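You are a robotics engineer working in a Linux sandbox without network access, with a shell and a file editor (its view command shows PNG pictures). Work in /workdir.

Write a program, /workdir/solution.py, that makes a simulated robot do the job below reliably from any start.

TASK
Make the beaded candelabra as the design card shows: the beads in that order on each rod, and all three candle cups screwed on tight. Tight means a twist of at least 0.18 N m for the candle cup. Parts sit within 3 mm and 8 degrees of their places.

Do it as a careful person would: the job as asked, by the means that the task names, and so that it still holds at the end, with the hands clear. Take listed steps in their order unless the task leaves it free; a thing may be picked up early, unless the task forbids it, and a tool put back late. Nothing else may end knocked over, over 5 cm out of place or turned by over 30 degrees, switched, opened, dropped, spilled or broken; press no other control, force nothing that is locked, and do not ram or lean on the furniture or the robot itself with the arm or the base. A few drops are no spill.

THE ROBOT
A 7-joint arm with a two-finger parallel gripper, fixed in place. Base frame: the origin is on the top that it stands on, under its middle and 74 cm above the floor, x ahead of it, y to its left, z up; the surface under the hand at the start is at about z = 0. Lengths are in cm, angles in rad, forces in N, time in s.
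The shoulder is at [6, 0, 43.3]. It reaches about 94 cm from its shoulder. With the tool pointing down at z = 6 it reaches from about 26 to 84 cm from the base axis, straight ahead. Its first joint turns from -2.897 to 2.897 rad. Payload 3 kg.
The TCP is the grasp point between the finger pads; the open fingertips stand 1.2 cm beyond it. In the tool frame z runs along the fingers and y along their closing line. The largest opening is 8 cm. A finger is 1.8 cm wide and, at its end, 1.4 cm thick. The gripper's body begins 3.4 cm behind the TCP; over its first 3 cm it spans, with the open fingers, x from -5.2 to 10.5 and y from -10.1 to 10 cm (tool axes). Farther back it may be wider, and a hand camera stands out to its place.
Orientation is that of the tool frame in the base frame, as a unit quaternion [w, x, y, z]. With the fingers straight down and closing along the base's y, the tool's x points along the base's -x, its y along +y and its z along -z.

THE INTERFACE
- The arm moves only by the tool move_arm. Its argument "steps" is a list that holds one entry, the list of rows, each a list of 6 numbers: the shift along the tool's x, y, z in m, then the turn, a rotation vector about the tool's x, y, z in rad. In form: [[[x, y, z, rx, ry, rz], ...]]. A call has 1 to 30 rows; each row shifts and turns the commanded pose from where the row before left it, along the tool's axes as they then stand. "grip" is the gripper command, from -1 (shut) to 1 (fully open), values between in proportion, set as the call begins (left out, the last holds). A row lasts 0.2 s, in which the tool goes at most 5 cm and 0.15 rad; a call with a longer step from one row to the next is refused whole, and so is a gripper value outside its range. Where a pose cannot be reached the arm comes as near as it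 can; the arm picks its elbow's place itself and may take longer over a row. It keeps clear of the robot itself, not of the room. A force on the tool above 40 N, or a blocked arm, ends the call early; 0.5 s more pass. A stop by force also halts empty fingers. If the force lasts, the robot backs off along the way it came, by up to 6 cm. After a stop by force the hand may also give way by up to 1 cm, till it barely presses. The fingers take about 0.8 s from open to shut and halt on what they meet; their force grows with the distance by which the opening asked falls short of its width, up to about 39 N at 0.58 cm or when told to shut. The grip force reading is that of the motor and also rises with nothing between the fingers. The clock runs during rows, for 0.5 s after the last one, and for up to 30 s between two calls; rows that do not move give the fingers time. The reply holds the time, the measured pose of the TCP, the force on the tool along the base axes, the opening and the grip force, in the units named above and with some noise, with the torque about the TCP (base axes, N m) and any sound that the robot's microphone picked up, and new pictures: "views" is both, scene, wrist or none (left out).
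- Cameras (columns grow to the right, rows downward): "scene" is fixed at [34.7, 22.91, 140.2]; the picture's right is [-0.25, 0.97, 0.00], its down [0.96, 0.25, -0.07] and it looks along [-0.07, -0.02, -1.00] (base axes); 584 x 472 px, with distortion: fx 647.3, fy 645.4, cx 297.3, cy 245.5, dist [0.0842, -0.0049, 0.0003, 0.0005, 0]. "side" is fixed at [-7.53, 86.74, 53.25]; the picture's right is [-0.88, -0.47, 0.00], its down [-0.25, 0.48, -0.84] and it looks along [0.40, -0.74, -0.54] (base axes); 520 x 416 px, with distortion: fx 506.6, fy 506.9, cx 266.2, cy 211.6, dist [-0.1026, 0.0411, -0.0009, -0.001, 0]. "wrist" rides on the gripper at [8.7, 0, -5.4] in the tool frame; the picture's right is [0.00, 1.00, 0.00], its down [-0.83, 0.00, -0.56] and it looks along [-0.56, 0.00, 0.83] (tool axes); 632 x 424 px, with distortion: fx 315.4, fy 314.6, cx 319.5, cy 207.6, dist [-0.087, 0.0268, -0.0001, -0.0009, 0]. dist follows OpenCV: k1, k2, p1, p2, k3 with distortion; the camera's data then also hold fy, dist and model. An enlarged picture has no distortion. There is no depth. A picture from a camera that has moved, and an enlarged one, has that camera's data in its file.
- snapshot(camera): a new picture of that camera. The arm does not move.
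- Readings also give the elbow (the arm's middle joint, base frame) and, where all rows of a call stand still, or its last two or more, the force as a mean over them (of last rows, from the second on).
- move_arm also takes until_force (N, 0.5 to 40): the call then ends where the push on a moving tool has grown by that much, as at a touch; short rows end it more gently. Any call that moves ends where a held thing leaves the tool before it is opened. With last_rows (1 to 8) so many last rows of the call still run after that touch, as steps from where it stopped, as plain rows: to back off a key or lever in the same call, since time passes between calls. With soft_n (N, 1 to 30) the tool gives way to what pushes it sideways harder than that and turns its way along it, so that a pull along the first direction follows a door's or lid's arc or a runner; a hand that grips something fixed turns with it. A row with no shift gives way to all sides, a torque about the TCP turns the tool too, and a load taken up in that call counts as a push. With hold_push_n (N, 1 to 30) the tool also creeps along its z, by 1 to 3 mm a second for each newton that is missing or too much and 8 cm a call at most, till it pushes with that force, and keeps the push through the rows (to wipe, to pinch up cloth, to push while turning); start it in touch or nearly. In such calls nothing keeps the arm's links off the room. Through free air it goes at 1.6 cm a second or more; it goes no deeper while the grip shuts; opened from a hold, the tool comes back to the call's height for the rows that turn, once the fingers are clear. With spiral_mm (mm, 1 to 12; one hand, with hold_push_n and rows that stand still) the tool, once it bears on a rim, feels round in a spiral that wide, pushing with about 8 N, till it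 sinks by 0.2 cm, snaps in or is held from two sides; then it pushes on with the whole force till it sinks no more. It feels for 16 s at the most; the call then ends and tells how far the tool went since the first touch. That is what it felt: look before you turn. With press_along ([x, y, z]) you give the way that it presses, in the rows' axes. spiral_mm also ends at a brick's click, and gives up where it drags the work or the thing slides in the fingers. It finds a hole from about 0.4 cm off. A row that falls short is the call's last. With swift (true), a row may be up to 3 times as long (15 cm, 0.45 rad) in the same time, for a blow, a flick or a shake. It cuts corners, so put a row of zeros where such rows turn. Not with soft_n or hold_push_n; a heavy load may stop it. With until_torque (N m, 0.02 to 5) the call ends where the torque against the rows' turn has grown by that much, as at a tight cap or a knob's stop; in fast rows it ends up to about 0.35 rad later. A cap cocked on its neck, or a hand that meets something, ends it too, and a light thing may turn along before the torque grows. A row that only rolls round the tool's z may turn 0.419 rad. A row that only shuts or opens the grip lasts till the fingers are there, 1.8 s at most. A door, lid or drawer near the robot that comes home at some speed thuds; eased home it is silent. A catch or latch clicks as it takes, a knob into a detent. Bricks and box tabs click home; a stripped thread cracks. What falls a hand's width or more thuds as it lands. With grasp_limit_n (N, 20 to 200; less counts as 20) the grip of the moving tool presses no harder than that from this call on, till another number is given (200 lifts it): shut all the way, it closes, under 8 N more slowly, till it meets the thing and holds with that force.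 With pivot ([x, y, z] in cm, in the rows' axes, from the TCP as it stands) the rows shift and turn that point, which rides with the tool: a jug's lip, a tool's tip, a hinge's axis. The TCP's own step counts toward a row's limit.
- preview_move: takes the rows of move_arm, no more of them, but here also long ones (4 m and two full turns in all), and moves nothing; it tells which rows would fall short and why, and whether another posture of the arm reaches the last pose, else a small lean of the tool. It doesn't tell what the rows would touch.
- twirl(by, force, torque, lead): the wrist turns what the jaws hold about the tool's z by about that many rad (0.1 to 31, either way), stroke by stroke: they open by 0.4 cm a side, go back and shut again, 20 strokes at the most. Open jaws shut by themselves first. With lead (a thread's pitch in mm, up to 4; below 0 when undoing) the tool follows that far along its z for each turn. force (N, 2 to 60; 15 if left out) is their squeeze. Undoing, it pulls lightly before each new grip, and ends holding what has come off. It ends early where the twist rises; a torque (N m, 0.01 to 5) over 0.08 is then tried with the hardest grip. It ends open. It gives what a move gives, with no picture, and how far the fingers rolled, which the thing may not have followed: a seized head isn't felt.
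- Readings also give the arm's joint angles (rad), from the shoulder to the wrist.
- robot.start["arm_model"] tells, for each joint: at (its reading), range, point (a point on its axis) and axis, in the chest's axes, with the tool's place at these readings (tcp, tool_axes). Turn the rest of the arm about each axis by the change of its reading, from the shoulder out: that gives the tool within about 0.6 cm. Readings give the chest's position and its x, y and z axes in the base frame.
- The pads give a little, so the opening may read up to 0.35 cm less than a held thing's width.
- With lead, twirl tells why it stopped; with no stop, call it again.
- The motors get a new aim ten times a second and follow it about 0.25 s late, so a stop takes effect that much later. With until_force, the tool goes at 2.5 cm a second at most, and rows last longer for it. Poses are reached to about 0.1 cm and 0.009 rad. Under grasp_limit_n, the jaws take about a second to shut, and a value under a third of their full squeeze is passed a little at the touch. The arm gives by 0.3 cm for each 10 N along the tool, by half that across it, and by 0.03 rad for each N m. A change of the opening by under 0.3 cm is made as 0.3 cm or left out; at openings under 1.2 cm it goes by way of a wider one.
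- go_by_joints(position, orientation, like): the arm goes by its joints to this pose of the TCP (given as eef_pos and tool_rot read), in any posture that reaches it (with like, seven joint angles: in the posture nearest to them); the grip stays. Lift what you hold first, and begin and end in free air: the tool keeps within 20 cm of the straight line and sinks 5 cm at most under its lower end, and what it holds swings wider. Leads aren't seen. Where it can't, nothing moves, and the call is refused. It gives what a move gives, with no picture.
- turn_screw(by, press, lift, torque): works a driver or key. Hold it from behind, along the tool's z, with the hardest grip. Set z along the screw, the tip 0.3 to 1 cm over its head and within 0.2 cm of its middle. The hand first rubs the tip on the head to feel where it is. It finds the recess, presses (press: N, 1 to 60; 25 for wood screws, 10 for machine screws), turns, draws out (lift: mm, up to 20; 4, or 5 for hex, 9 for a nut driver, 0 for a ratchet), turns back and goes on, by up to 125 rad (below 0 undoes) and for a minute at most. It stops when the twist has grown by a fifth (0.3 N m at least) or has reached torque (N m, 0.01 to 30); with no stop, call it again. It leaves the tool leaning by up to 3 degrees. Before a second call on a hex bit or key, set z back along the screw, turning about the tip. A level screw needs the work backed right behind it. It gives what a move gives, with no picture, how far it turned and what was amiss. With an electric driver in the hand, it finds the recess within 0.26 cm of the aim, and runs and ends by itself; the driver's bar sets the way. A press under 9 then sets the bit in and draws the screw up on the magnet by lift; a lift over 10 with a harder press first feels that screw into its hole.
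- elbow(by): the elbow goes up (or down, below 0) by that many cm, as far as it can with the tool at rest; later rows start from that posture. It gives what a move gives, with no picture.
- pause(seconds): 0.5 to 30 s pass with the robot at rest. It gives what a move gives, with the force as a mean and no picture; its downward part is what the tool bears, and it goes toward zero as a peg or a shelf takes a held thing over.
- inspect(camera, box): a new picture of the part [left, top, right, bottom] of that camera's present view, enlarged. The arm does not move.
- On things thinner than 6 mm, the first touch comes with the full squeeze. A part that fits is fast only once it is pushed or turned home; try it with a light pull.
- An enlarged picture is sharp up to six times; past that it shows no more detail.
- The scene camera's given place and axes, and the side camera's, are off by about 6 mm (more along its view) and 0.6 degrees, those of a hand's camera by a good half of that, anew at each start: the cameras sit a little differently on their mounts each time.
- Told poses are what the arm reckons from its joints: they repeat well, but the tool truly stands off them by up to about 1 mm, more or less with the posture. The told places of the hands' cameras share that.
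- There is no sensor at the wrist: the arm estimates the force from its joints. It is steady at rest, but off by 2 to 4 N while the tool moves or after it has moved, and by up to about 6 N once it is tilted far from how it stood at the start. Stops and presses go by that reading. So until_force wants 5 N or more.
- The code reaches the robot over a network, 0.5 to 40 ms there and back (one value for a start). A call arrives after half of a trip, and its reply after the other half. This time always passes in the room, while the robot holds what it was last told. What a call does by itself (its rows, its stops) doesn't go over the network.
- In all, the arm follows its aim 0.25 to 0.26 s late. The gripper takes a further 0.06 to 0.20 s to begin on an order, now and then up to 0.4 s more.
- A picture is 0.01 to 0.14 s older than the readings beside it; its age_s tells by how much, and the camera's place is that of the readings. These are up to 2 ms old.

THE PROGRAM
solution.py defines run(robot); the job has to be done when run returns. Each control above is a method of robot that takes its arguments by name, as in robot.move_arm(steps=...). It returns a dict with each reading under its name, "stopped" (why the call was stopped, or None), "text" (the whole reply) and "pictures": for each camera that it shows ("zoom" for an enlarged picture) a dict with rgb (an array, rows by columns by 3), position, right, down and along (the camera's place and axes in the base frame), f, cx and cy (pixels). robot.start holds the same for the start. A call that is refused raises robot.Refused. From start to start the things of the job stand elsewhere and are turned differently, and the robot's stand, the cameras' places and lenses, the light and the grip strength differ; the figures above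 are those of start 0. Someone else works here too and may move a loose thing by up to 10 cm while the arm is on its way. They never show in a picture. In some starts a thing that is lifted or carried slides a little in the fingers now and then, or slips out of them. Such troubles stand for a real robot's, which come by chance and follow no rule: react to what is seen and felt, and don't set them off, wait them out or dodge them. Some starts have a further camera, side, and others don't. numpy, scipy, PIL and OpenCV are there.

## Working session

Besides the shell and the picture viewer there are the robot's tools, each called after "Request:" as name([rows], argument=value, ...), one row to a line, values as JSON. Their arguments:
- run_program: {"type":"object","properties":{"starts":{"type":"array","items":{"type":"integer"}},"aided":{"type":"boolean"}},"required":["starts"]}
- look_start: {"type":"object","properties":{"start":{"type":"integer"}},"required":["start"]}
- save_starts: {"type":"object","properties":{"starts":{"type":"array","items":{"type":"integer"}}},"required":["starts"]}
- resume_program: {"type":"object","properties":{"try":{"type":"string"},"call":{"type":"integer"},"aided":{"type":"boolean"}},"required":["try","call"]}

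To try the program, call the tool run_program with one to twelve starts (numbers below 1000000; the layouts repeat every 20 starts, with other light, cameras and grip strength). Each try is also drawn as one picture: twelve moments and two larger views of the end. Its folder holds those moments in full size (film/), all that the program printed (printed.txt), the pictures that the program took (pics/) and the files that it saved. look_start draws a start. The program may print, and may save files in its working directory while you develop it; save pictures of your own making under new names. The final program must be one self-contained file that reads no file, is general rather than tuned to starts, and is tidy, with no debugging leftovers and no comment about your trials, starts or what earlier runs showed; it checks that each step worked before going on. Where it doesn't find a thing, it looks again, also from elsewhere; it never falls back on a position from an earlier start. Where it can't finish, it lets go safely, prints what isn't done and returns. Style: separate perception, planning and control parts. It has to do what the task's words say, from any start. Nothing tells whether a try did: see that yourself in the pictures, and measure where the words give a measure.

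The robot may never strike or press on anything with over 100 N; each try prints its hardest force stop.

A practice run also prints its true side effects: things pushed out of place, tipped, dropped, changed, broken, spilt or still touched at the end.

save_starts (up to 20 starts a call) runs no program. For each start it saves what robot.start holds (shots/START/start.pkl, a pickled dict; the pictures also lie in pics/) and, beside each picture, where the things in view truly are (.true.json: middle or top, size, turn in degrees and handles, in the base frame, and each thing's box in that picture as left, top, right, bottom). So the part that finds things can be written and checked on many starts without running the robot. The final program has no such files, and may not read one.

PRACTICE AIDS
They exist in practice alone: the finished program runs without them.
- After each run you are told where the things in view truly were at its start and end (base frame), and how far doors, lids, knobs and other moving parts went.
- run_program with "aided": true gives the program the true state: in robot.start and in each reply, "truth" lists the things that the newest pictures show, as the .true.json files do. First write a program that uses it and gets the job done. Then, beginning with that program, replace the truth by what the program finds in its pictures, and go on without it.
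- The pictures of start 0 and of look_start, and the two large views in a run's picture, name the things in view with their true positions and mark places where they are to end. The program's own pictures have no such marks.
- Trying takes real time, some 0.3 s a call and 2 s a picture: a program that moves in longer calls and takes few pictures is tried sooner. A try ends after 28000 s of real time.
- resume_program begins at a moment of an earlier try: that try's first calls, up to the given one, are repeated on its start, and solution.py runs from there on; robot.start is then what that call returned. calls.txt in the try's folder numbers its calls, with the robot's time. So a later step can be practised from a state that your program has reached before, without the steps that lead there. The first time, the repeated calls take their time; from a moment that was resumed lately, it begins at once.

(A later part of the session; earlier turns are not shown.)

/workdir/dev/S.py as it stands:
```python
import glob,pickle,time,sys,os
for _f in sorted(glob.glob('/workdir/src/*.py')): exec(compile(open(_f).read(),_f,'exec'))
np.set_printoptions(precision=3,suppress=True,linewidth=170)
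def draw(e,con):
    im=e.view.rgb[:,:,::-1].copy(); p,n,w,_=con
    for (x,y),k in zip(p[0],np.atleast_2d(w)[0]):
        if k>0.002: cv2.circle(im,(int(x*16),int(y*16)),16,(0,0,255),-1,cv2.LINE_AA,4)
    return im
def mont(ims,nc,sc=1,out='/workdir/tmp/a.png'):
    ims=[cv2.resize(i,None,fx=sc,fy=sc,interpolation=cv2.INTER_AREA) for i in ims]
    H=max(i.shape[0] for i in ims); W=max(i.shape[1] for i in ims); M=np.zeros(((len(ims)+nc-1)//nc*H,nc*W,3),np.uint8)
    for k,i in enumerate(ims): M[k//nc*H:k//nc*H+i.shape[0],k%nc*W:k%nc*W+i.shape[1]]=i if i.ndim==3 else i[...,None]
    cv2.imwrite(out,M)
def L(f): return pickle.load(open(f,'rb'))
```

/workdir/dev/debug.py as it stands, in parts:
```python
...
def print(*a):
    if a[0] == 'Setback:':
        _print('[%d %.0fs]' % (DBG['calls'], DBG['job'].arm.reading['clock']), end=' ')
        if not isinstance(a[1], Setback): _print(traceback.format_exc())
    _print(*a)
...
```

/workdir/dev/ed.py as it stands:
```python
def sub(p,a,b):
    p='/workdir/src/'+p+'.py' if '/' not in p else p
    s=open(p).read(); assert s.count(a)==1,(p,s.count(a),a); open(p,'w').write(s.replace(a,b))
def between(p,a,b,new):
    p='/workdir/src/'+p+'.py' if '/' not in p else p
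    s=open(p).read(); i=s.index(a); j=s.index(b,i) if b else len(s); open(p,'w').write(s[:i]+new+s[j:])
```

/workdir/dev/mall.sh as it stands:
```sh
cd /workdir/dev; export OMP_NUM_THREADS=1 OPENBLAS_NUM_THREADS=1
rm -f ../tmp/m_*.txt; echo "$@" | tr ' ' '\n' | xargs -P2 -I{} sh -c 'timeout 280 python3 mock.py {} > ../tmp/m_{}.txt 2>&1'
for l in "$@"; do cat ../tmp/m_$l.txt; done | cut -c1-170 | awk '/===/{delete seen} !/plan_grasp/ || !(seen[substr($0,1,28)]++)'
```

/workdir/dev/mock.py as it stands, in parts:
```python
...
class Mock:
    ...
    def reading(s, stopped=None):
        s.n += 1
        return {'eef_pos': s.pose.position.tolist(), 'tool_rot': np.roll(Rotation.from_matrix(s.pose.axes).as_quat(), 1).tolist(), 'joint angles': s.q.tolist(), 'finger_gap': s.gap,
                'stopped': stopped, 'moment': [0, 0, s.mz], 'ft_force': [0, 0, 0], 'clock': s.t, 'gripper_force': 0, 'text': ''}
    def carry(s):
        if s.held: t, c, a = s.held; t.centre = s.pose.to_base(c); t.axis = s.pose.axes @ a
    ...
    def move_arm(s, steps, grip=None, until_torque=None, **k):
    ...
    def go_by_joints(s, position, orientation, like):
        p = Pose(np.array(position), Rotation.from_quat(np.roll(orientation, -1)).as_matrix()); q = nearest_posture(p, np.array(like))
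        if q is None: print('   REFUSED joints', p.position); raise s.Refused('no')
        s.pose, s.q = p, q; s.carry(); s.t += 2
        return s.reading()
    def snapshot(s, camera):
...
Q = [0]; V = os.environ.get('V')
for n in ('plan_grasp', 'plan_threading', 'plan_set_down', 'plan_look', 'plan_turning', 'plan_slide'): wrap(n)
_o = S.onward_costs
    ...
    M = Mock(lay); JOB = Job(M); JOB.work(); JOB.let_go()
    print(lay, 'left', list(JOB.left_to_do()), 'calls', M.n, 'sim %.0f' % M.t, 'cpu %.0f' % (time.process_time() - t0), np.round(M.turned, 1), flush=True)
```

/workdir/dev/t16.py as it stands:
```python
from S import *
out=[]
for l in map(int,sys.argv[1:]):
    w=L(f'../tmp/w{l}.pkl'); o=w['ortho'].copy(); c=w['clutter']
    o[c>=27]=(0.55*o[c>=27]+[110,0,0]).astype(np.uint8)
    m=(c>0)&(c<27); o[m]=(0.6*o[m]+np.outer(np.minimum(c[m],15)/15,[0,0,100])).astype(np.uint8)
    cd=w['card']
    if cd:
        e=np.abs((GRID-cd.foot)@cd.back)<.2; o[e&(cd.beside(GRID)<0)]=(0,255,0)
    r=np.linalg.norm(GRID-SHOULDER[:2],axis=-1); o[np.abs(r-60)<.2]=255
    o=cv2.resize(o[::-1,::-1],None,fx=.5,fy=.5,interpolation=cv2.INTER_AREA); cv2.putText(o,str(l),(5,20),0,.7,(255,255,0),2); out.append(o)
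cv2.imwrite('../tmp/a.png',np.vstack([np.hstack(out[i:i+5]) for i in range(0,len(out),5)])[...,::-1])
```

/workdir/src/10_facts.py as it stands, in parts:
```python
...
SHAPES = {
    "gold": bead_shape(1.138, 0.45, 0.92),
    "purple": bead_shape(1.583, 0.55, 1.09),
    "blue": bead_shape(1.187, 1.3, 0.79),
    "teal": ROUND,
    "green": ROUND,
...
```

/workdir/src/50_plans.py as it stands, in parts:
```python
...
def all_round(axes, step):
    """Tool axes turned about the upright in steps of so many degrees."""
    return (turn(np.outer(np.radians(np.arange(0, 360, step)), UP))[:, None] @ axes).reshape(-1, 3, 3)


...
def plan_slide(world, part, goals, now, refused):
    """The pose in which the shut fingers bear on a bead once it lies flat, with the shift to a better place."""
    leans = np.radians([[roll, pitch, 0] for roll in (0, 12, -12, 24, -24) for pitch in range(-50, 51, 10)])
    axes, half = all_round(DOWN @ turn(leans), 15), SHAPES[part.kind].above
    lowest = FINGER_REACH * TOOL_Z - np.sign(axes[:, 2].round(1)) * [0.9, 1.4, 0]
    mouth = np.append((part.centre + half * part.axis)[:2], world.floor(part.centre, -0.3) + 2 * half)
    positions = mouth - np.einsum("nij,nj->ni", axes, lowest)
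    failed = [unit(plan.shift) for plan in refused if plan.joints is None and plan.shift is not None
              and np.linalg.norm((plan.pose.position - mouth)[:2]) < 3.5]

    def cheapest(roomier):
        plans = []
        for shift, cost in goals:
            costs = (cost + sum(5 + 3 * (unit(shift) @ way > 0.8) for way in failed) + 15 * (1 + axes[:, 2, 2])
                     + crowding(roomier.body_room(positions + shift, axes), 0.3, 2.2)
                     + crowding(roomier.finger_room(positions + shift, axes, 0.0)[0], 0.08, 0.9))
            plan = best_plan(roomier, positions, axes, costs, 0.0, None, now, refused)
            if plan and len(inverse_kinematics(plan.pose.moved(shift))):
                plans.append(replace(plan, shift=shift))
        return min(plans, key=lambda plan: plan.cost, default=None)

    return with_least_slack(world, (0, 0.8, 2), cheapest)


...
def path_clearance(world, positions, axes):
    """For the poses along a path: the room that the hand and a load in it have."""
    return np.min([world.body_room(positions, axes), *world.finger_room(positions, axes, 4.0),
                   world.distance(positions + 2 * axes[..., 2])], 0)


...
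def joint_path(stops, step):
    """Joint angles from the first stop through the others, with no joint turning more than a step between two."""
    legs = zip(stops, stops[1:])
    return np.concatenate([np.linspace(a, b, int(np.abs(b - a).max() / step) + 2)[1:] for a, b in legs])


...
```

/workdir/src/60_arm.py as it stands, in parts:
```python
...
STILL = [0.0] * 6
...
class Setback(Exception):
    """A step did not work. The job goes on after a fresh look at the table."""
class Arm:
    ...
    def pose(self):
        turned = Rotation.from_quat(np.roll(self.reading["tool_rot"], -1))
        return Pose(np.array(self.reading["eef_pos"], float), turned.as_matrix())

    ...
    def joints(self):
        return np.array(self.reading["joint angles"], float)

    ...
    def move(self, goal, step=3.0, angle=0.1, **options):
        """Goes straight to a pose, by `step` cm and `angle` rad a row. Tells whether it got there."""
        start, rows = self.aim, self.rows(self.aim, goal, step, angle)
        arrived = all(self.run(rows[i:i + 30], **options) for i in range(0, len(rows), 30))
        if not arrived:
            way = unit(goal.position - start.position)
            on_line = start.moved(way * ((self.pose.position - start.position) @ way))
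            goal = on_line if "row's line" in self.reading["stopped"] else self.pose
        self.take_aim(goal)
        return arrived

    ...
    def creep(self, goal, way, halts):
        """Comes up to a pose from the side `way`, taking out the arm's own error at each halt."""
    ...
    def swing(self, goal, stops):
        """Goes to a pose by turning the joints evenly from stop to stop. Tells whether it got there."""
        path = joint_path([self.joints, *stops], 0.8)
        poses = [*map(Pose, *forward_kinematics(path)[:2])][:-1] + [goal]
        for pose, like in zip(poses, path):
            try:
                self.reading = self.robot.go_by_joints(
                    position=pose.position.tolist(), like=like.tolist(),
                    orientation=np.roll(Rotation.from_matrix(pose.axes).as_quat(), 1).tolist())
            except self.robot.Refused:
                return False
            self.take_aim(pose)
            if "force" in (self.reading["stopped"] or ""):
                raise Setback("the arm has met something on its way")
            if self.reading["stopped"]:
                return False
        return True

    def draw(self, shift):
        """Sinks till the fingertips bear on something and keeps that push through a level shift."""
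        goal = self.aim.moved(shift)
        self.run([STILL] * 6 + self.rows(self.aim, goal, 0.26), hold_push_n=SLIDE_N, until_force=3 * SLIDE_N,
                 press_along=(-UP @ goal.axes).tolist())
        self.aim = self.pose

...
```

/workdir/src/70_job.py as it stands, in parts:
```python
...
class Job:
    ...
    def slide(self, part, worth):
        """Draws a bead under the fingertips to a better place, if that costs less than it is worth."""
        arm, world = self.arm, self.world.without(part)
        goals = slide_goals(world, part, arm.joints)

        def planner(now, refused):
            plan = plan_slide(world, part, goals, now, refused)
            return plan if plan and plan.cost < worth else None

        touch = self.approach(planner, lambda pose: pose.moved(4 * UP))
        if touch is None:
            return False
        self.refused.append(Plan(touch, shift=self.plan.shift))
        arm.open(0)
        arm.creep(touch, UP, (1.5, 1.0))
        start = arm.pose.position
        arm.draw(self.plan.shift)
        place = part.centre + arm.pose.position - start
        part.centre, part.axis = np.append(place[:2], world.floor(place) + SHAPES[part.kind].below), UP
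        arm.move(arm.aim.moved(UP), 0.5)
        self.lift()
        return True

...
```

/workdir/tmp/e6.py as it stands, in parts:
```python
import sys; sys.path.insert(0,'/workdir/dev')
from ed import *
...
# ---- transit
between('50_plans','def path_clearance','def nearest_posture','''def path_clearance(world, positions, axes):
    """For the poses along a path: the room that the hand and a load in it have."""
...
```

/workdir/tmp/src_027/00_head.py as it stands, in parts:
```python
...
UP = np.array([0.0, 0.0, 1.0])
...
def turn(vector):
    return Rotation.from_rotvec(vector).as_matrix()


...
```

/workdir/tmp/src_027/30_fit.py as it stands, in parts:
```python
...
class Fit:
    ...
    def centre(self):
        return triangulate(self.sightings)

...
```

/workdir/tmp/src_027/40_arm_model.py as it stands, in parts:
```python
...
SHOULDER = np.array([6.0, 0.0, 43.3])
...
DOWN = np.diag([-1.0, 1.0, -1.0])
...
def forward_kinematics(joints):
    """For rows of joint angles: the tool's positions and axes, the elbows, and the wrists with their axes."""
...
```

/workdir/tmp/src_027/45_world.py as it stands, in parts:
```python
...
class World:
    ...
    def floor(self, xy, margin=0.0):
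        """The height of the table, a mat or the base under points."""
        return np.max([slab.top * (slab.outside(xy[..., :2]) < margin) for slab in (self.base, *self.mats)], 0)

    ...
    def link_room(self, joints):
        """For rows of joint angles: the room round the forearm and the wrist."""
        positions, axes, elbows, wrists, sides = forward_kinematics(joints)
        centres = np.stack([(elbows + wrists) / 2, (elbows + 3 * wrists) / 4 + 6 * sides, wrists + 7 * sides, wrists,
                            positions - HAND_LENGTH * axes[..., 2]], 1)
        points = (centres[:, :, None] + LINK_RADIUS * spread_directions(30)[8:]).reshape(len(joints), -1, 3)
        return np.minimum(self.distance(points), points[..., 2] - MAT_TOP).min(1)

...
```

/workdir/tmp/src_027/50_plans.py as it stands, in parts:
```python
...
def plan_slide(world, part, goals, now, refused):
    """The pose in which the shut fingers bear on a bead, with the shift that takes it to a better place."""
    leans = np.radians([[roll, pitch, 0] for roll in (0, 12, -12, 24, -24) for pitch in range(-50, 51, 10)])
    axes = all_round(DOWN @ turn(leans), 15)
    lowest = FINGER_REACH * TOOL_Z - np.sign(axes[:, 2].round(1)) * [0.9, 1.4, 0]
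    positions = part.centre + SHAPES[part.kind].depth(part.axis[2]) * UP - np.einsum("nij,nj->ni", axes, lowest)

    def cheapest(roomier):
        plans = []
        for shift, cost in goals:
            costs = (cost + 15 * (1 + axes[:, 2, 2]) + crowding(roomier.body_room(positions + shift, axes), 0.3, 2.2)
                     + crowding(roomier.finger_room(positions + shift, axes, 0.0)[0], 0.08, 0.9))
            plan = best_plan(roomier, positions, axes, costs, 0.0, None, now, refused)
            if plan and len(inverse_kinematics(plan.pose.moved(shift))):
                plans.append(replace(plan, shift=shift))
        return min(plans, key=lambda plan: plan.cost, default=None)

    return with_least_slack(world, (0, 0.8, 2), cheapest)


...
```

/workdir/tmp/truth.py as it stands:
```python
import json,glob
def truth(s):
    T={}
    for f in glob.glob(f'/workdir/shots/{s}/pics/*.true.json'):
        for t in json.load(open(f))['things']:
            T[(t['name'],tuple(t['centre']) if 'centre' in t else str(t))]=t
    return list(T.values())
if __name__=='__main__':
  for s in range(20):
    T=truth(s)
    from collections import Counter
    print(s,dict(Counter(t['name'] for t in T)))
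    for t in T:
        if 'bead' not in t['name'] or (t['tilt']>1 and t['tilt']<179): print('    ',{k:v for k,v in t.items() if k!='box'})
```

```bash
cd /workdir/dev && cat > ../tmp/e7.py <<'EOF'
import sys; sys.path.insert(0,'/workdir/dev')
from ed import *
sub('60_arm','''            if "force" in (self.reading["stopped"] or ""):
                raise Setback("the arm has met something on its way")
            if self.reading["stopped"]:
                return False
''','''            if self.reading["stopped"]:
                raise Setback("the arm was stopped on its way: " + self.reading["stopped"])
''')
sub('60_arm','''Tells whether it got there."""
        path = joint_path([self.joints''','''Tells whether the arm took that way."""
        path = joint_path([self.joints''')
sub('60_arm','[STILL] * 6 + self.rows','[STILL] * 4 + self.rows')
sub('60_arm','"""Sinks till the fingertips bear on something and keeps that push through a level shift."""','"""Presses the fingertips on what they touch and keeps that push through a level shift."""')
sub('70_job','arm.creep(touch, UP, (1.5, 1.0))','arm.creep(touch, UP, (1.5, 0.0))')
sub('50_plans','''    axes, half = all_round(DOWN @ turn(leans), 15), SHAPES[part.kind].above
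''','''    axes = all_round(DOWN @ turn(leans), 15)
''')
sub('50_plans','''    mouth = np.append((part.centre + half * part.axis)[:2], world.floor(part.centre, -0.3) + 2 * half)
    positions = mouth - np''','''    top = np.append(part.centre[:2], world.floor(part.centre, -0.3) + 2 * SHAPES[part.kind].above)
    positions = top - np''')
sub('50_plans','(plan.pose.position - mouth)','(plan.pose.position - top)')
EOF
python3 ../tmp/e7.py && cp -r ../tmp/w0.pkl /tmp/w0_old.pkl && time python3 worlds.py && python3 t16.py 0 1 2 3 4 5 6 7 8 9 10 11 12 13 14 15 16 17 18 19; cat t12.py
```

```text
import sys, pickle, glob, numpy as np, cv2
sys.path.insert(0,'/workdir')
from solution import *
np.set_printoptions(precision=2,suppress=True,linewidth=200)
class R:
    start=dict(tool_rot=[0,0,1,0],eef_pos=[0,0,0])
def world_of(run,k=0):
    j=Job(R); d=pickle.load(open(sorted(glob.glob(f'/workdir/runs/{run}/d*_survey.pkl'))[k],'rb')); j.world=j.interpret(d['pics']); return j
def load(run,n): return pickle.load(open(glob.glob(f'/workdir/runs/{run}/d{n:03d}_*.pkl')[0],'rb'))
if __name__=='__main__':
  for n in (119,122,126,129,132,135):
    d=load('023_start21',n); print(n,Pose(*d['pose']).to_tool(d['views'][0]['origin']),Pose(*d['pose']).to_tool(d['centre']))
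  out=[]
  for run,ns in (('023_start24',(2,3,7)),('023_start20',(126,127,128))):
    j=world_of(run)
    for n in ns:
        d=load(run,n); v=d['views'][-1]; im=cv2.imdecode(v['png'],1)[...,::-1].copy()
        for m in j.world.mats:
            s=np.array([-m.along[1],m.along[0]])
            for z,col in ((0.8,(0,0,255)),(0,(0,255,0))):
                t=np.linspace(-1,1,200)[:,None]
                P=np.concatenate([m.centre+10.2*(a*e+t*b) for a,b in((m.along,s),(s,m.along)) for e in (1,-1)])
                q=(np.column_stack([P,np.full(len(P),z)])-v['origin'])@v['axes']; q=q[q[:,2]>1]
                for px in q[:,:2]/q[:,2:]*v['focal']+v['centre']:
                    if np.abs(px).max()<3000: cv2.circle(im,tuple(int(x) for x in px),2,col,-1)
        out.append(cv2.resize(im,(400,268),interpolation=cv2.INTER_AREA))
  cv2.imwrite('/workdir/tmp/a.png',np.vstack([np.hstack(out[:3]),np.hstack(out[3:])]))
  j=world_of('023_start28'); w=j.world
  pose=Pose(np.array([53.47,-14.63,3.89]),turn(UP*np.radians(-30))@turn(TOOL_Y*np.radians(-22))@DOWN)
  for sg in (1,-1):
    pose=Pose(pose.position,turn(UP*np.radians(-30))@turn(TOOL_Y*np.radians(22*sg))@DOWN); q=nearest_posture(pose,np.array([0.1,0.3,-0.4,2.6,0,-0.2,0.3]))
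    print(np.degrees(np.arcsin(pose.axes[2,0])),q,w.link_room(q[None]),[x[0] for x in forward_kinematics(q[None])][2:],w.card.distance(forward_kinematics(q[None])[3]))
  print(vars(w.card))
real	1m58.099s
user	3m27.907s
sys	0m5.076s
```

```bash
cd /workdir/dev && python3 - <<'EOF'
from ed import *
sub('/workdir/dev/mock.py','''        s.pose, s.q = p, q; s.carry(); s.t += 2
''','''        path = joint_path([s.q, q], .05); P, A = forward_kinematics(path)[:2]; s.far = max(getattr(s, 'far', 0), np.linalg.norm(P[:, :2] - SHOULDER[:2], axis=1).max()); s.swings = getattr(s, 'swings', 0) + 1
        if JOB.world:
            room = min(path_clearance(JOB.world, P, A).min(), JOB.world.link_room(path).min() + 1.5)
            if room < 1: print('   TIGHT swing %.1f' % room, s.pose.position.round(1), p.position.round(1))
        s.pose, s.q = p, q; s.carry(); s.t += 2
''')
sub('/workdir/dev/mock.py',"np.round(M.turned, 1), flush","np.round(M.turned, 1), 'far %.0f swings %d' % (M.far, M.swings), flush")
sub('/workdir/dev/mock.py',"for n in ('plan_grasp',","""_t = S.plan_transit
def pt(w, start, now, goal, joints):
    t = time.process_time(); r = _t(w, start, now, goal, joints); t = time.process_time() - t
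    if r is None: print('   transit NONE', start.position.round(1), now.round(1), goal.position.round(1), joints.round(1), '%.1fs' % t)
    elif V and (len(r[2]) > 1 or r[0].position[2] > start.position[2] + .5): print('   transit', start.position.round(1), r[0].position[2].round(1), r[1].position.round(1), len(r[2]), '%.1fs' % t)
    return r
S.plan_transit = pt
for n in ('plan_grasp',""")
EOF
(bash mall.sh 0 1 2 3 4 5 6 7 8 9 10 11 12 13 14 15 16 17 18 19 > ../tmp/ma.txt 2>&1 &) ; echo started
```

```text
started
```

View /workdir/tmp/a.png

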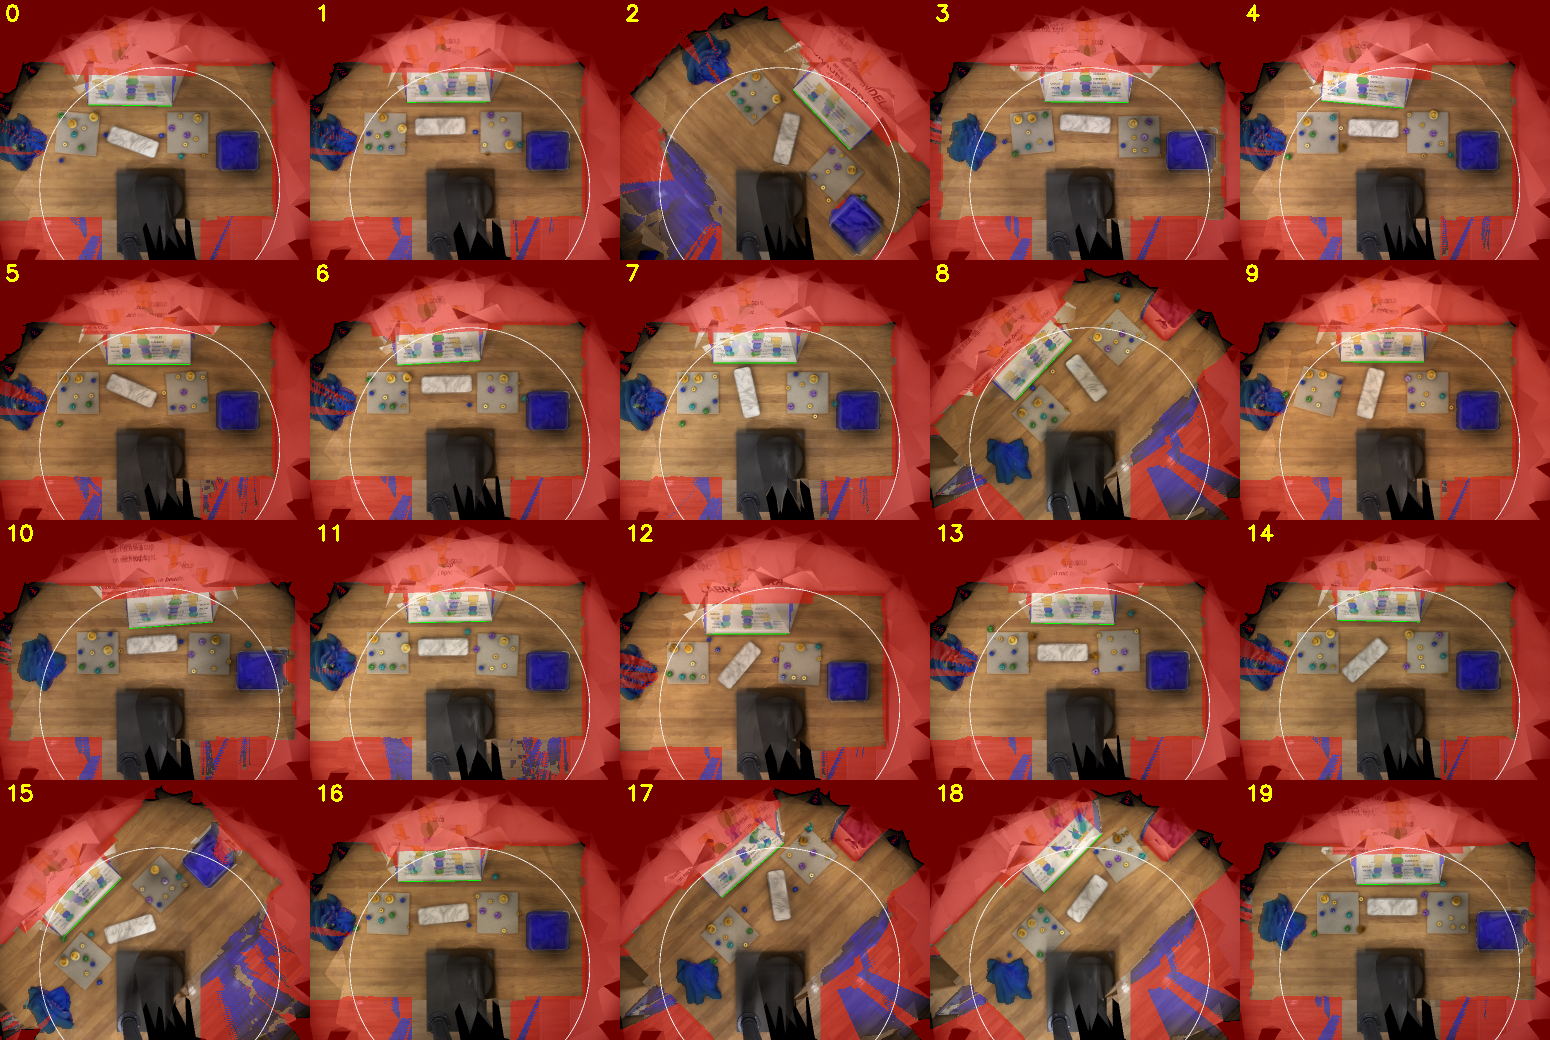

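Request:
resume_program(try="027_start31", call=830, aided=true)

```text
start 31: the program ran to its end; ended at 967 s after 26 calls; force stops 1, the hardest at 86 N; side effects: none; picture: runs/029_start31/film.png
truly, at the start (base frame, cm): candelabra base middle [36.3, 13.2, 7.5], turned 90.0 degrees; spacer bead middle [33.7, 44.0, 1.3], turned -24.0 degrees; round bead middle [26.5, 43.6, 2.1], turned 130.0 degrees; barrel bead middle [33.0, 48.8, 2.1], turned 170.0 degrees; spacer bead middle [26.5, 33.2, 1.3], turned -150.0 degrees; spacer bead middle [26.9, -17.3, 1.3], turned 40.0 degrees; round bead middle [44.0, 1.0, 1.3], turned -172.0 degrees; barrel bead middle [26.0, -5.8, 2.1], turned 167.0 degrees; spacer bead middle [31.6, -12.9, 1.3], turned -163.0 degrees; spacer bead middle [35.6, -21.8, 1.3], turned -90.0 degrees; round bead middle [26.5, 48.8, 2.1], turned 130.0 degrees; disc bead middle [35.4, -3.3, 1.1], turned 71.0 degrees; barrel bead middle [42.4, 35.3, 2.1], turned -21.0 degrees; disc bead middle [42.0, -11.1, 1.4], turned -40.0 degrees; round bead middle [26.5, 38.4, 2.1], turned -70.0 degrees; spacer bead middle [25.7, -11.0, 1.3], turned -33.0 degrees
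truly, at the end (base frame, cm): candelabra base middle [36.9, 18.1, 7.5], turned 93.0 degrees; spacer bead middle [36.8, 18.1, 3.0], turned 104.0 degrees; round bead middle [36.5, 26.6, 4.8], turned 97.0 degrees; barrel bead middle [36.9, 18.1, 8.4], turned 40.0 degrees; spacer bead middle [37.2, 9.7, 3.1], turned -150.0 degrees; spacer bead middle [36.5, 26.6, 9.1], turned -136.0 degrees; round bead middle [37.2, 9.7, 4.8], turned 130.0 degrees; barrel bead middle [37.2, 9.7, 7.3], turned 163.0 degrees; spacer bead middle [36.5, 26.6, 3.1], turned 141.0 degrees; spacer bead middle [36.8, 18.1, 13.7], turned 44.0 degrees; round bead middle [36.9, 18.1, 12.0], turned 47.0 degrees; disc bead middle [36.9, 18.1, 6.5], turned 100.0 degrees; barrel bead middle [36.4, 26.6, 7.3], turned 46.0 degrees; disc bead middle [36.9, 18.1, 10.2], turned -178.0 degrees; round bead middle [36.9, 18.1, 4.7], turned -46.0 degrees; spacer bead middle [37.2, 9.7, 9.1], turned -106.0 degrees
entre': [36.9, 18.1, 7.5], 'size': [25.0, 8.4, 15.1], 'yaw': 93.0, 'tilt': 0, 'foot_top_z': [0.0, 15.1]}]
move_arm 0 0 967.1 [36.55, 4.55, 30.04] [-0.492, -0.681, 0.773, 2.941, 0.639, 0.833, 1.089] [2.0, 2.4, -1.4] 3.83 None [{'name': 'candelabra base', 'centre': [36.9, 18.1, 7.5], 'size': [25.0, 8.4, 15.1], 'yaw': 93.0, 'tilt': 0, 'foot_top_z': [0.0, 15.1]}]
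Not done: the cup of the first outer rod is not tight; the cup of the middle rod is not on; the cup of the second outer rod is not on
                                                                                                                                                                                                                                                                                                                                                                                                                                                                                                                                                                                                                                                                                                                                                                                                                                                                                                                                                                                                                                                                                                                                                                                                                                                                                                                                                                                                                                                                                                                                                                                                                                                                                                                                                                                                                                                                                                                                                                                                                                                                                END
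```

```bash
cd /workdir; sed -E "s/\[\{'name': 'candelabra base', 'centre': //; s/, 'size.*//" runs/029_start31/printed.txt | cut -c1-260 | head -40; cat tmp/ma.txt | cut -c1-150 | head -150
```

```text
[0.216, 0.23, -0.007, 2.95, 0.192, -0.049, 1.965] [36.6, 4.53, 12.89]
move_arm 0 0 949.4 [36.58, 4.49, 16.41] [0.546, 0.058, -0.361, 2.99, 0.101, 0.087, 2.033] [1.4, -0.1, -2.1] 3.54 None [36.4, 13.0, 7.5]
move_arm 0 0 950.7 [36.58, 4.49, 16.41] [0.545, 0.058, -0.36, 2.99, 0.103, 0.087, 2.032] [1.5, -0.1, -2.1] 3.83 None [36.4, 13.0, 7.5]
move_arm 0 0 953.5 [36.58, 4.56, 19.14] [2.026, 0.602, -1.527, 2.894, 1.269, 0.62, 1.258] [0.4, 2.0, -1.5] 3.83 None [36.4, 13.0, 7.5]
move_arm 0 0 955.3 [39.55, 4.9, 19.09] [1.89, 0.613, -1.447, 2.805, 1.229, 0.635, 1.267] [-0.8, 1.0, -1.1] 3.83 None [36.4, 13.0, 7.5]
go_by_joints [30.6  3.2 11.3] [ 1.25  0.43 -0.85  2.85  1.03  0.54  1.27] 957.2 [30.58, 3.12, 11.25] [1.206, 0.41, -0.815, 2.855, 1.0, 0.513, 1.281] [2.8, -0.2, 0.2] 3.83 None [36.4, 13.0, 7.5]
go_by_joints [28.5  7.2 11.2] [ 0.61  0.25 -0.25  2.9   0.82  0.44  1.26] 958.9 [28.4, 6.95, 11.16] [0.586, 0.25, -0.241, 2.896, 0.822, 0.445, 1.269] [-0.8, -8.1, -2.3] 3.83 None [36.5, 16.8, 7.5]
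go_by_joints [32.6  8.5 15.4] [-0.04  0.06  0.35  2.94  0.62  0.34  1.26] 960.7 [32.58, 8.41, 15.35] [-0.005, 0.065, 0.321, 2.941, 0.627, 0.342, 1.253] [0.1, 1.1, -1.7] 3.83 None [36.9, 18.1, 7.5]
go_by_joints [36.6  4.5 19.1] [-0.68 -0.12  0.95  2.99  0.41  0.24  1.26] 962.5 [36.62, 4.55, 19.1] [-0.668, -0.117, 0.939, 2.988, 0.41, 0.243, 1.265] [0.1, 4.2, 0.0] 3.83 None [36.9, 18.1, 7.5]
move_arm 0 0 963.8 [36.61, 4.5, 17.46] [-0.846, -0.002, 0.995, 2.991, 0.01, 0.15, 1.534] [2.2, 1.6, 0.8] 3.83 None [36.9, 18.1, 7.5]
[-0.68 -0.12  0.95  2.99  0.41  0.24  1.26] True
move_arm 0 0 964.6 [36.6, 4.49, 17.45] [-0.845, 0.0, 0.993, 2.991, 0.012, 0.15, 1.532] [2.2, 1.7, 0.8] 3.83 None [36.9, 18.1, 7.5]
move_arm 0 0 966.0 [36.58, 4.55, 22.16] [-0.616, -0.326, 0.956, 2.976, 0.667, 0.442, 1.093] [1.1, 2.0, -1.5] 3.83 None [36.9, 18.1, 7.5]
move_arm 0 0 967.1 [36.55, 4.55, 30.04] [-0.492, -0.681, 0.773, 2.941, 0.639, 0.833, 1.089] [2.0, 2.4, -1.4] 3.83 None [36.9, 18.1, 7.5]
Not done: the cup of the first outer rod is not tight; the cup of the middle rod is not on; the cup of the second outer rod is not on
                                                                                                                                                                                                                                                                    
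```

```bash
cd /workdir && sed -n '811,818p' runs/027_start31/calls.txt; cut -c1-250 runs/028_start31/printed.txt | head -20; cat tmp/ma.txt | cut -c1-150 | head -150; ls tmp/m_*; ps aux | grep mock | head
```

```text
811 922.1 s move_arm
812 923.1 s move_arm
813 924.6 s move_arm
814 926.7 s move_arm
815 928.2 s move_arm
816 929.5 s move_arm
817 931.0 s move_arm
818 932.0 s move_arm
[-0.419, 0.267, 0.588, 2.892, 0.658, 0.065, 0.805] [36.41, 4.61, 12.72]
move_arm 0 0 928.9 [36.4, 4.52, 12.73] [-0.576, 0.339, 0.796, 2.885, 0.955, -0.082, 0.935] [0.5, 0.1, -6.6] 2.52 stopped in row 4: the force on the tool changed by as much as was asked; the commanded pose now lies on the row's line, as far along as t
move_arm 0 0 931.1 [36.49, 4.43, 12.73] [-0.559, 0.335, 0.778, 2.883, 0.951, -0.08, 0.942] [1.7, 0.4, -0.6] 3.74 None [None]
move_arm 0 0 932.7 [36.44, 4.51, 15.17] [-0.534, 0.171, 0.784, 2.92, 0.956, 0.054, 0.993] [1.3, 1.3, -3.1] 3.74 None [None]
move_arm 0 0 933.7 [36.43, 4.56, 18.97] [-0.515, -0.086, 0.787, 2.96, 0.935, 0.276, 1.073] [0.9, 1.3, -1.4] 3.74 None [None]
move_arm 0 0 934.5 [36.45, 4.55, 19.02] [-0.515, -0.087, 0.787, 2.958, 0.935, 0.279, 1.073] [1.2, 1.1, -1.6] 3.74 None [None]
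[5 934s] plan_turning [36.43  4.61 12.94] yaw 80 pitch 0 roll 0 cost 1.2 q [ 0.2 -0.1 -0.   3.  -0.   0.2 -1.2] 0.1s
move_arm 0 0 935.3 [36.45, 4.55, 19.01] [-0.515, -0.087, 0.787, 2.958, 0.935, 0.279, 1.073] [1.1, 1.0, -1.6] 3.74 None [None]
go_by_joints [36.8  4.2 19.2] [-0.3  -0.09  0.53  2.97  0.63  0.26  0.3 ] 937.1 [36.75, 4.25, 19.19] [-0.353, -0.087, 0.592, 2.974, 0.637, 0.257, 0.29] [2.1, -0.3, -1.3] 3.74 None [None]
go_by_joints [36.8  4.3 19.3] [-0.09 -0.09  0.28  2.99  0.32  0.24 -0.48] 938.9 [36.79, 4.26, 19.24] [-0.119, -0.086, 0.314, 2.988, 0.328, 0.244, -0.485] [1.9, 0.6, -1.1] 3.74 None [None]
go_by_joints [36.4  4.6 19.1] [ 0.13 -0.08  0.03  3.01  0.01  0.22 -1.25] 940.8 [36.39, 4.62, 19.12] [0.08, -0.087, 0.079, 3.007, 0.026, 0.223, -1.264] [2.7, 1.3, 0.7] 3.74 None [None]
move_arm 0 0 942.0 [36.41, 4.66, 17.45] [0.072, -0.002, 0.08, 2.995, -0.003, 0.15, -1.239] [2.5, -0.1, 1.1] 3.74 None [None]
move_arm 0 0 942.8 [36.4, 4.66, 17.46] [0.072, -0.003, 0.08, 2.997, -0.002, 0.15, -1.239] [2.5, -0.1, 1.1] 3.74 None [None]
[13 943s] d001 fit cup n1 c [36.39  4.39 12.2 ] d [-0.04 -0.22  0.01] ax [-0.   -0.01  1.  ] sc 3.18 0.1s
move_arm 0 0 944.4 [36.42, 4.39, 15.97] [0.068, 0.072, 0.058, 2.985, -0.054, 0.087, -1.213] [2.1, 1.7, 0.7] 3.74 None [None]
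move_arm 0 0 948.2 [36.37, 4.42, 12.85] [0.134, 0.225, -0.019, 2.951, -0.103, -0.035, -1.173] [2.5, 1.2, 0.5] 3.74 None [None]
[16 948s] creep True left [-0.02  0.02 -0.1 ] of 0.00 F [2.5, 1.2, 0.5] tilt 0.004
move_arm 0 0 949.6 [36.38, 4.38, 12.87] [0.112, 0.229, -0.066, 2.941, -0.374, -0.03, -1.529] [2.6, 0.5, 0.1] 3.74 None [None]
move_arm 0 0 951.1 [36.41, 4.39, 12.87] [0.112, 0.229, -0.066, 2.941, -0.374, -0.03, -1.527] [2.0, 0.0, 1.3] 2.49 None [None]
move_arm 0 0 953.3 [36.33, 4.41, 12.85] [0.164, 0.225, 0.012, 2.951, 0.112, -0.03, -0.782] [0.4, 1.1, 0.9] 2.49 None [None]
tmp/m_0.txt
tmp/m_1.txt
tmp/m_10.txt
tmp/m_11.txt
tmp/m_12.txt
tmp/m_13.txt
tmp/m_14.txt
tmp/m_15.txt
tmp/m_16.txt
tmp/m_17.txt
tmp/m_18.txt
tmp/m_19.txt
tmp/m_2.txt
tmp/m_3.txt
tmp/m_4.txt
tmp/m_5.txt
tmp/m_6.txt
tmp/m_7.txt
tmp/m_8.txt
tmp/m_9.txt
tmp/m_scene_0.png
tmp/m_scene_12.png
tmp/m_scene_18.png
tmp/m_scene_6.png
tmp/m_side_0.png
tmp/m_side_12.png
tmp/m_side_18.png
tmp/m_side_6.png
tmp/m_wrist_0.png
tmp/m_wrist_12.png
tmp/m_wrist_18.png
tmp/m_wrist_6.png
agent     9204  0.0  0.0   3660  2380 ?        S    01:33   0:00 xargs -P2 -I{} sh -c timeout 280 python3 mock.py {} > ../tmp/m_{}.txt 2>&1
agent     9282  0.0  0.1   5260  4200 ?        S    01:38   0:00 sh -c timeout 280 python3 mock.py 17 > ../tmp/m_17.txt 2>&1
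agent     9283  0.0  0.0   7696  3200 ?        S    01:38   0:00 timeout 280 python3 mock.py 17
agent     9328  0.0  0.0   4320  2604 ?        S    01:40   0:00 grep mock
```

```bash
cd /workdir && cat > solution.py <<'EOF'
def run(robot):
    print(robot.start['text'])
    r = robot.move_arm(steps=[[[0.0] * 6]], grip=-0.055)
    print(r['text'])
EOF
```

```text
(no output)
```

Request:
resume_program(try="027_start31", call=815)

```text
start 31: the program ran to its end; ended at 931 s after 1 calls; force stops 0; side effects: none; picture: runs/030_start31/film.png
truly, at the start (base frame, cm): candelabra base middle [36.3, 13.2, 7.5], turned 90.0 degrees; spacer bead middle [33.7, 44.0, 1.3], turned -24.0 degrees; round bead middle [26.5, 43.6, 2.1], turned 130.0 degrees; barrel bead middle [33.0, 48.8, 2.1], turned 170.0 degrees; spacer bead middle [26.5, 33.2, 1.3], turned -150.0 degrees; spacer bead middle [26.9, -17.3, 1.3], turned 40.0 degrees; round bead middle [44.0, 1.0, 1.3], turned -172.0 degrees; barrel bead middle [26.0, -5.8, 2.1], turned 167.0 degrees; spacer bead middle [31.6, -12.9, 1.3], turned -163.0 degrees; spacer bead middle [35.6, -21.8, 1.3], turned -90.0 degrees; round bead middle [26.5, 48.8, 2.1], turned 130.0 degrees; disc bead middle [35.4, -3.3, 1.1], turned 71.0 degrees; barrel bead middle [42.4, 35.3, 2.1], turned -21.0 degrees; disc bead middle [42.0, -11.1, 1.4], turned -40.0 degrees; round bead middle [26.5, 38.4, 2.1], turned -70.0 degrees; spacer bead middle [25.7, -11.0, 1.3], turned -33.0 degrees
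truly, at the end (base frame, cm): candelabra base middle [36.4, 13.1, 7.5], turned 91.0 degrees; spacer bead middle [36.4, 13.1, 3.0], turned 102.0 degrees; round bead middle [36.3, 21.5, 4.8], turned 95.0 degrees; barrel bead middle [36.4, 13.1, 8.4], turned 38.0 degrees; spacer bead middle [36.5, 4.6, 3.1], turned -152.0 degrees; spacer bead middle [36.3, 21.5, 9.1], turned -138.0 degrees; round bead middle [36.5, 4.6, 4.8], turned 128.0 degrees; barrel bead middle [36.5, 4.6, 7.3], turned 161.0 degrees; spacer bead middle [36.3, 21.6, 3.1], turned 139.0 degrees; spacer bead middle [36.4, 13.0, 13.7], turned 42.0 degrees; round bead middle [36.4, 13.1, 12.0], turned 46.0 degrees; disc bead middle [36.4, 13.0, 6.5], turned 98.0 degrees; barrel bead middle [36.3, 21.6, 7.3], turned 44.0 degrees; disc bead middle [36.4, 13.1, 10.2], turned -179.0 degrees; round bead middle [36.4, 13.0, 4.7], turned -49.0 degrees; spacer bead middle [36.5, 4.5, 9.1], turned -107.0 degrees
clock: 928.2
eef_pos: [36.38, 4.62, 12.7]
tool_rot: [-0.062, 0.755, 0.649, 0.069]
ft_force: [0.3, 2.7, -12.3]
moment: [-0.23, 0.06, 0.07]
finger_gap: 2.52
gripper_force: 21.1
joint angles: [-0.564, 0.337, 0.787, 2.883, 0.96, -0.073, 0.948]
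elbow: [22.58, -3.6, 71.22]
joints allow a turn about the tool's z of: [1.396, -6.283]
chest position: [0.01, -0.01, 43.31]
chest axes: [[1.0, 0.0, 0.0001], [0.0, 1.0, -0.0002], [-0.0001, 0.0002, 1.0]]
stopped in row 4: the force on the tool changed by as much as was asked; the commanded pose now lies on the row's line, as far along as the tool got
clock: 930.6
eef_pos: [36.59, 4.44, 12.62]
tool_rot: [-0.057, 0.755, 0.65, 0.069]
ft_force: [0.8, 1.5, -0.8]
mean force: [0.82, 1.61, -1.97]
moment: [-0.11, 0.31, 0.07]
finger_gap: 3.74
gripper_force: 0.0
joint angles: [-0.555, 0.342, 0.775, 2.88, 0.956, -0.086, 0.948]
elbow: [22.82, -3.6, 71.1]
joints allow a turn about the tool's z of: [1.396, -6.283]
chest position: [0.01, -0.02, 43.31]
chest axes: [[1.0, 0.0, 0.0], [0.0, 1.0, 0.0], [0.0, 0.0, 1.0]]
```

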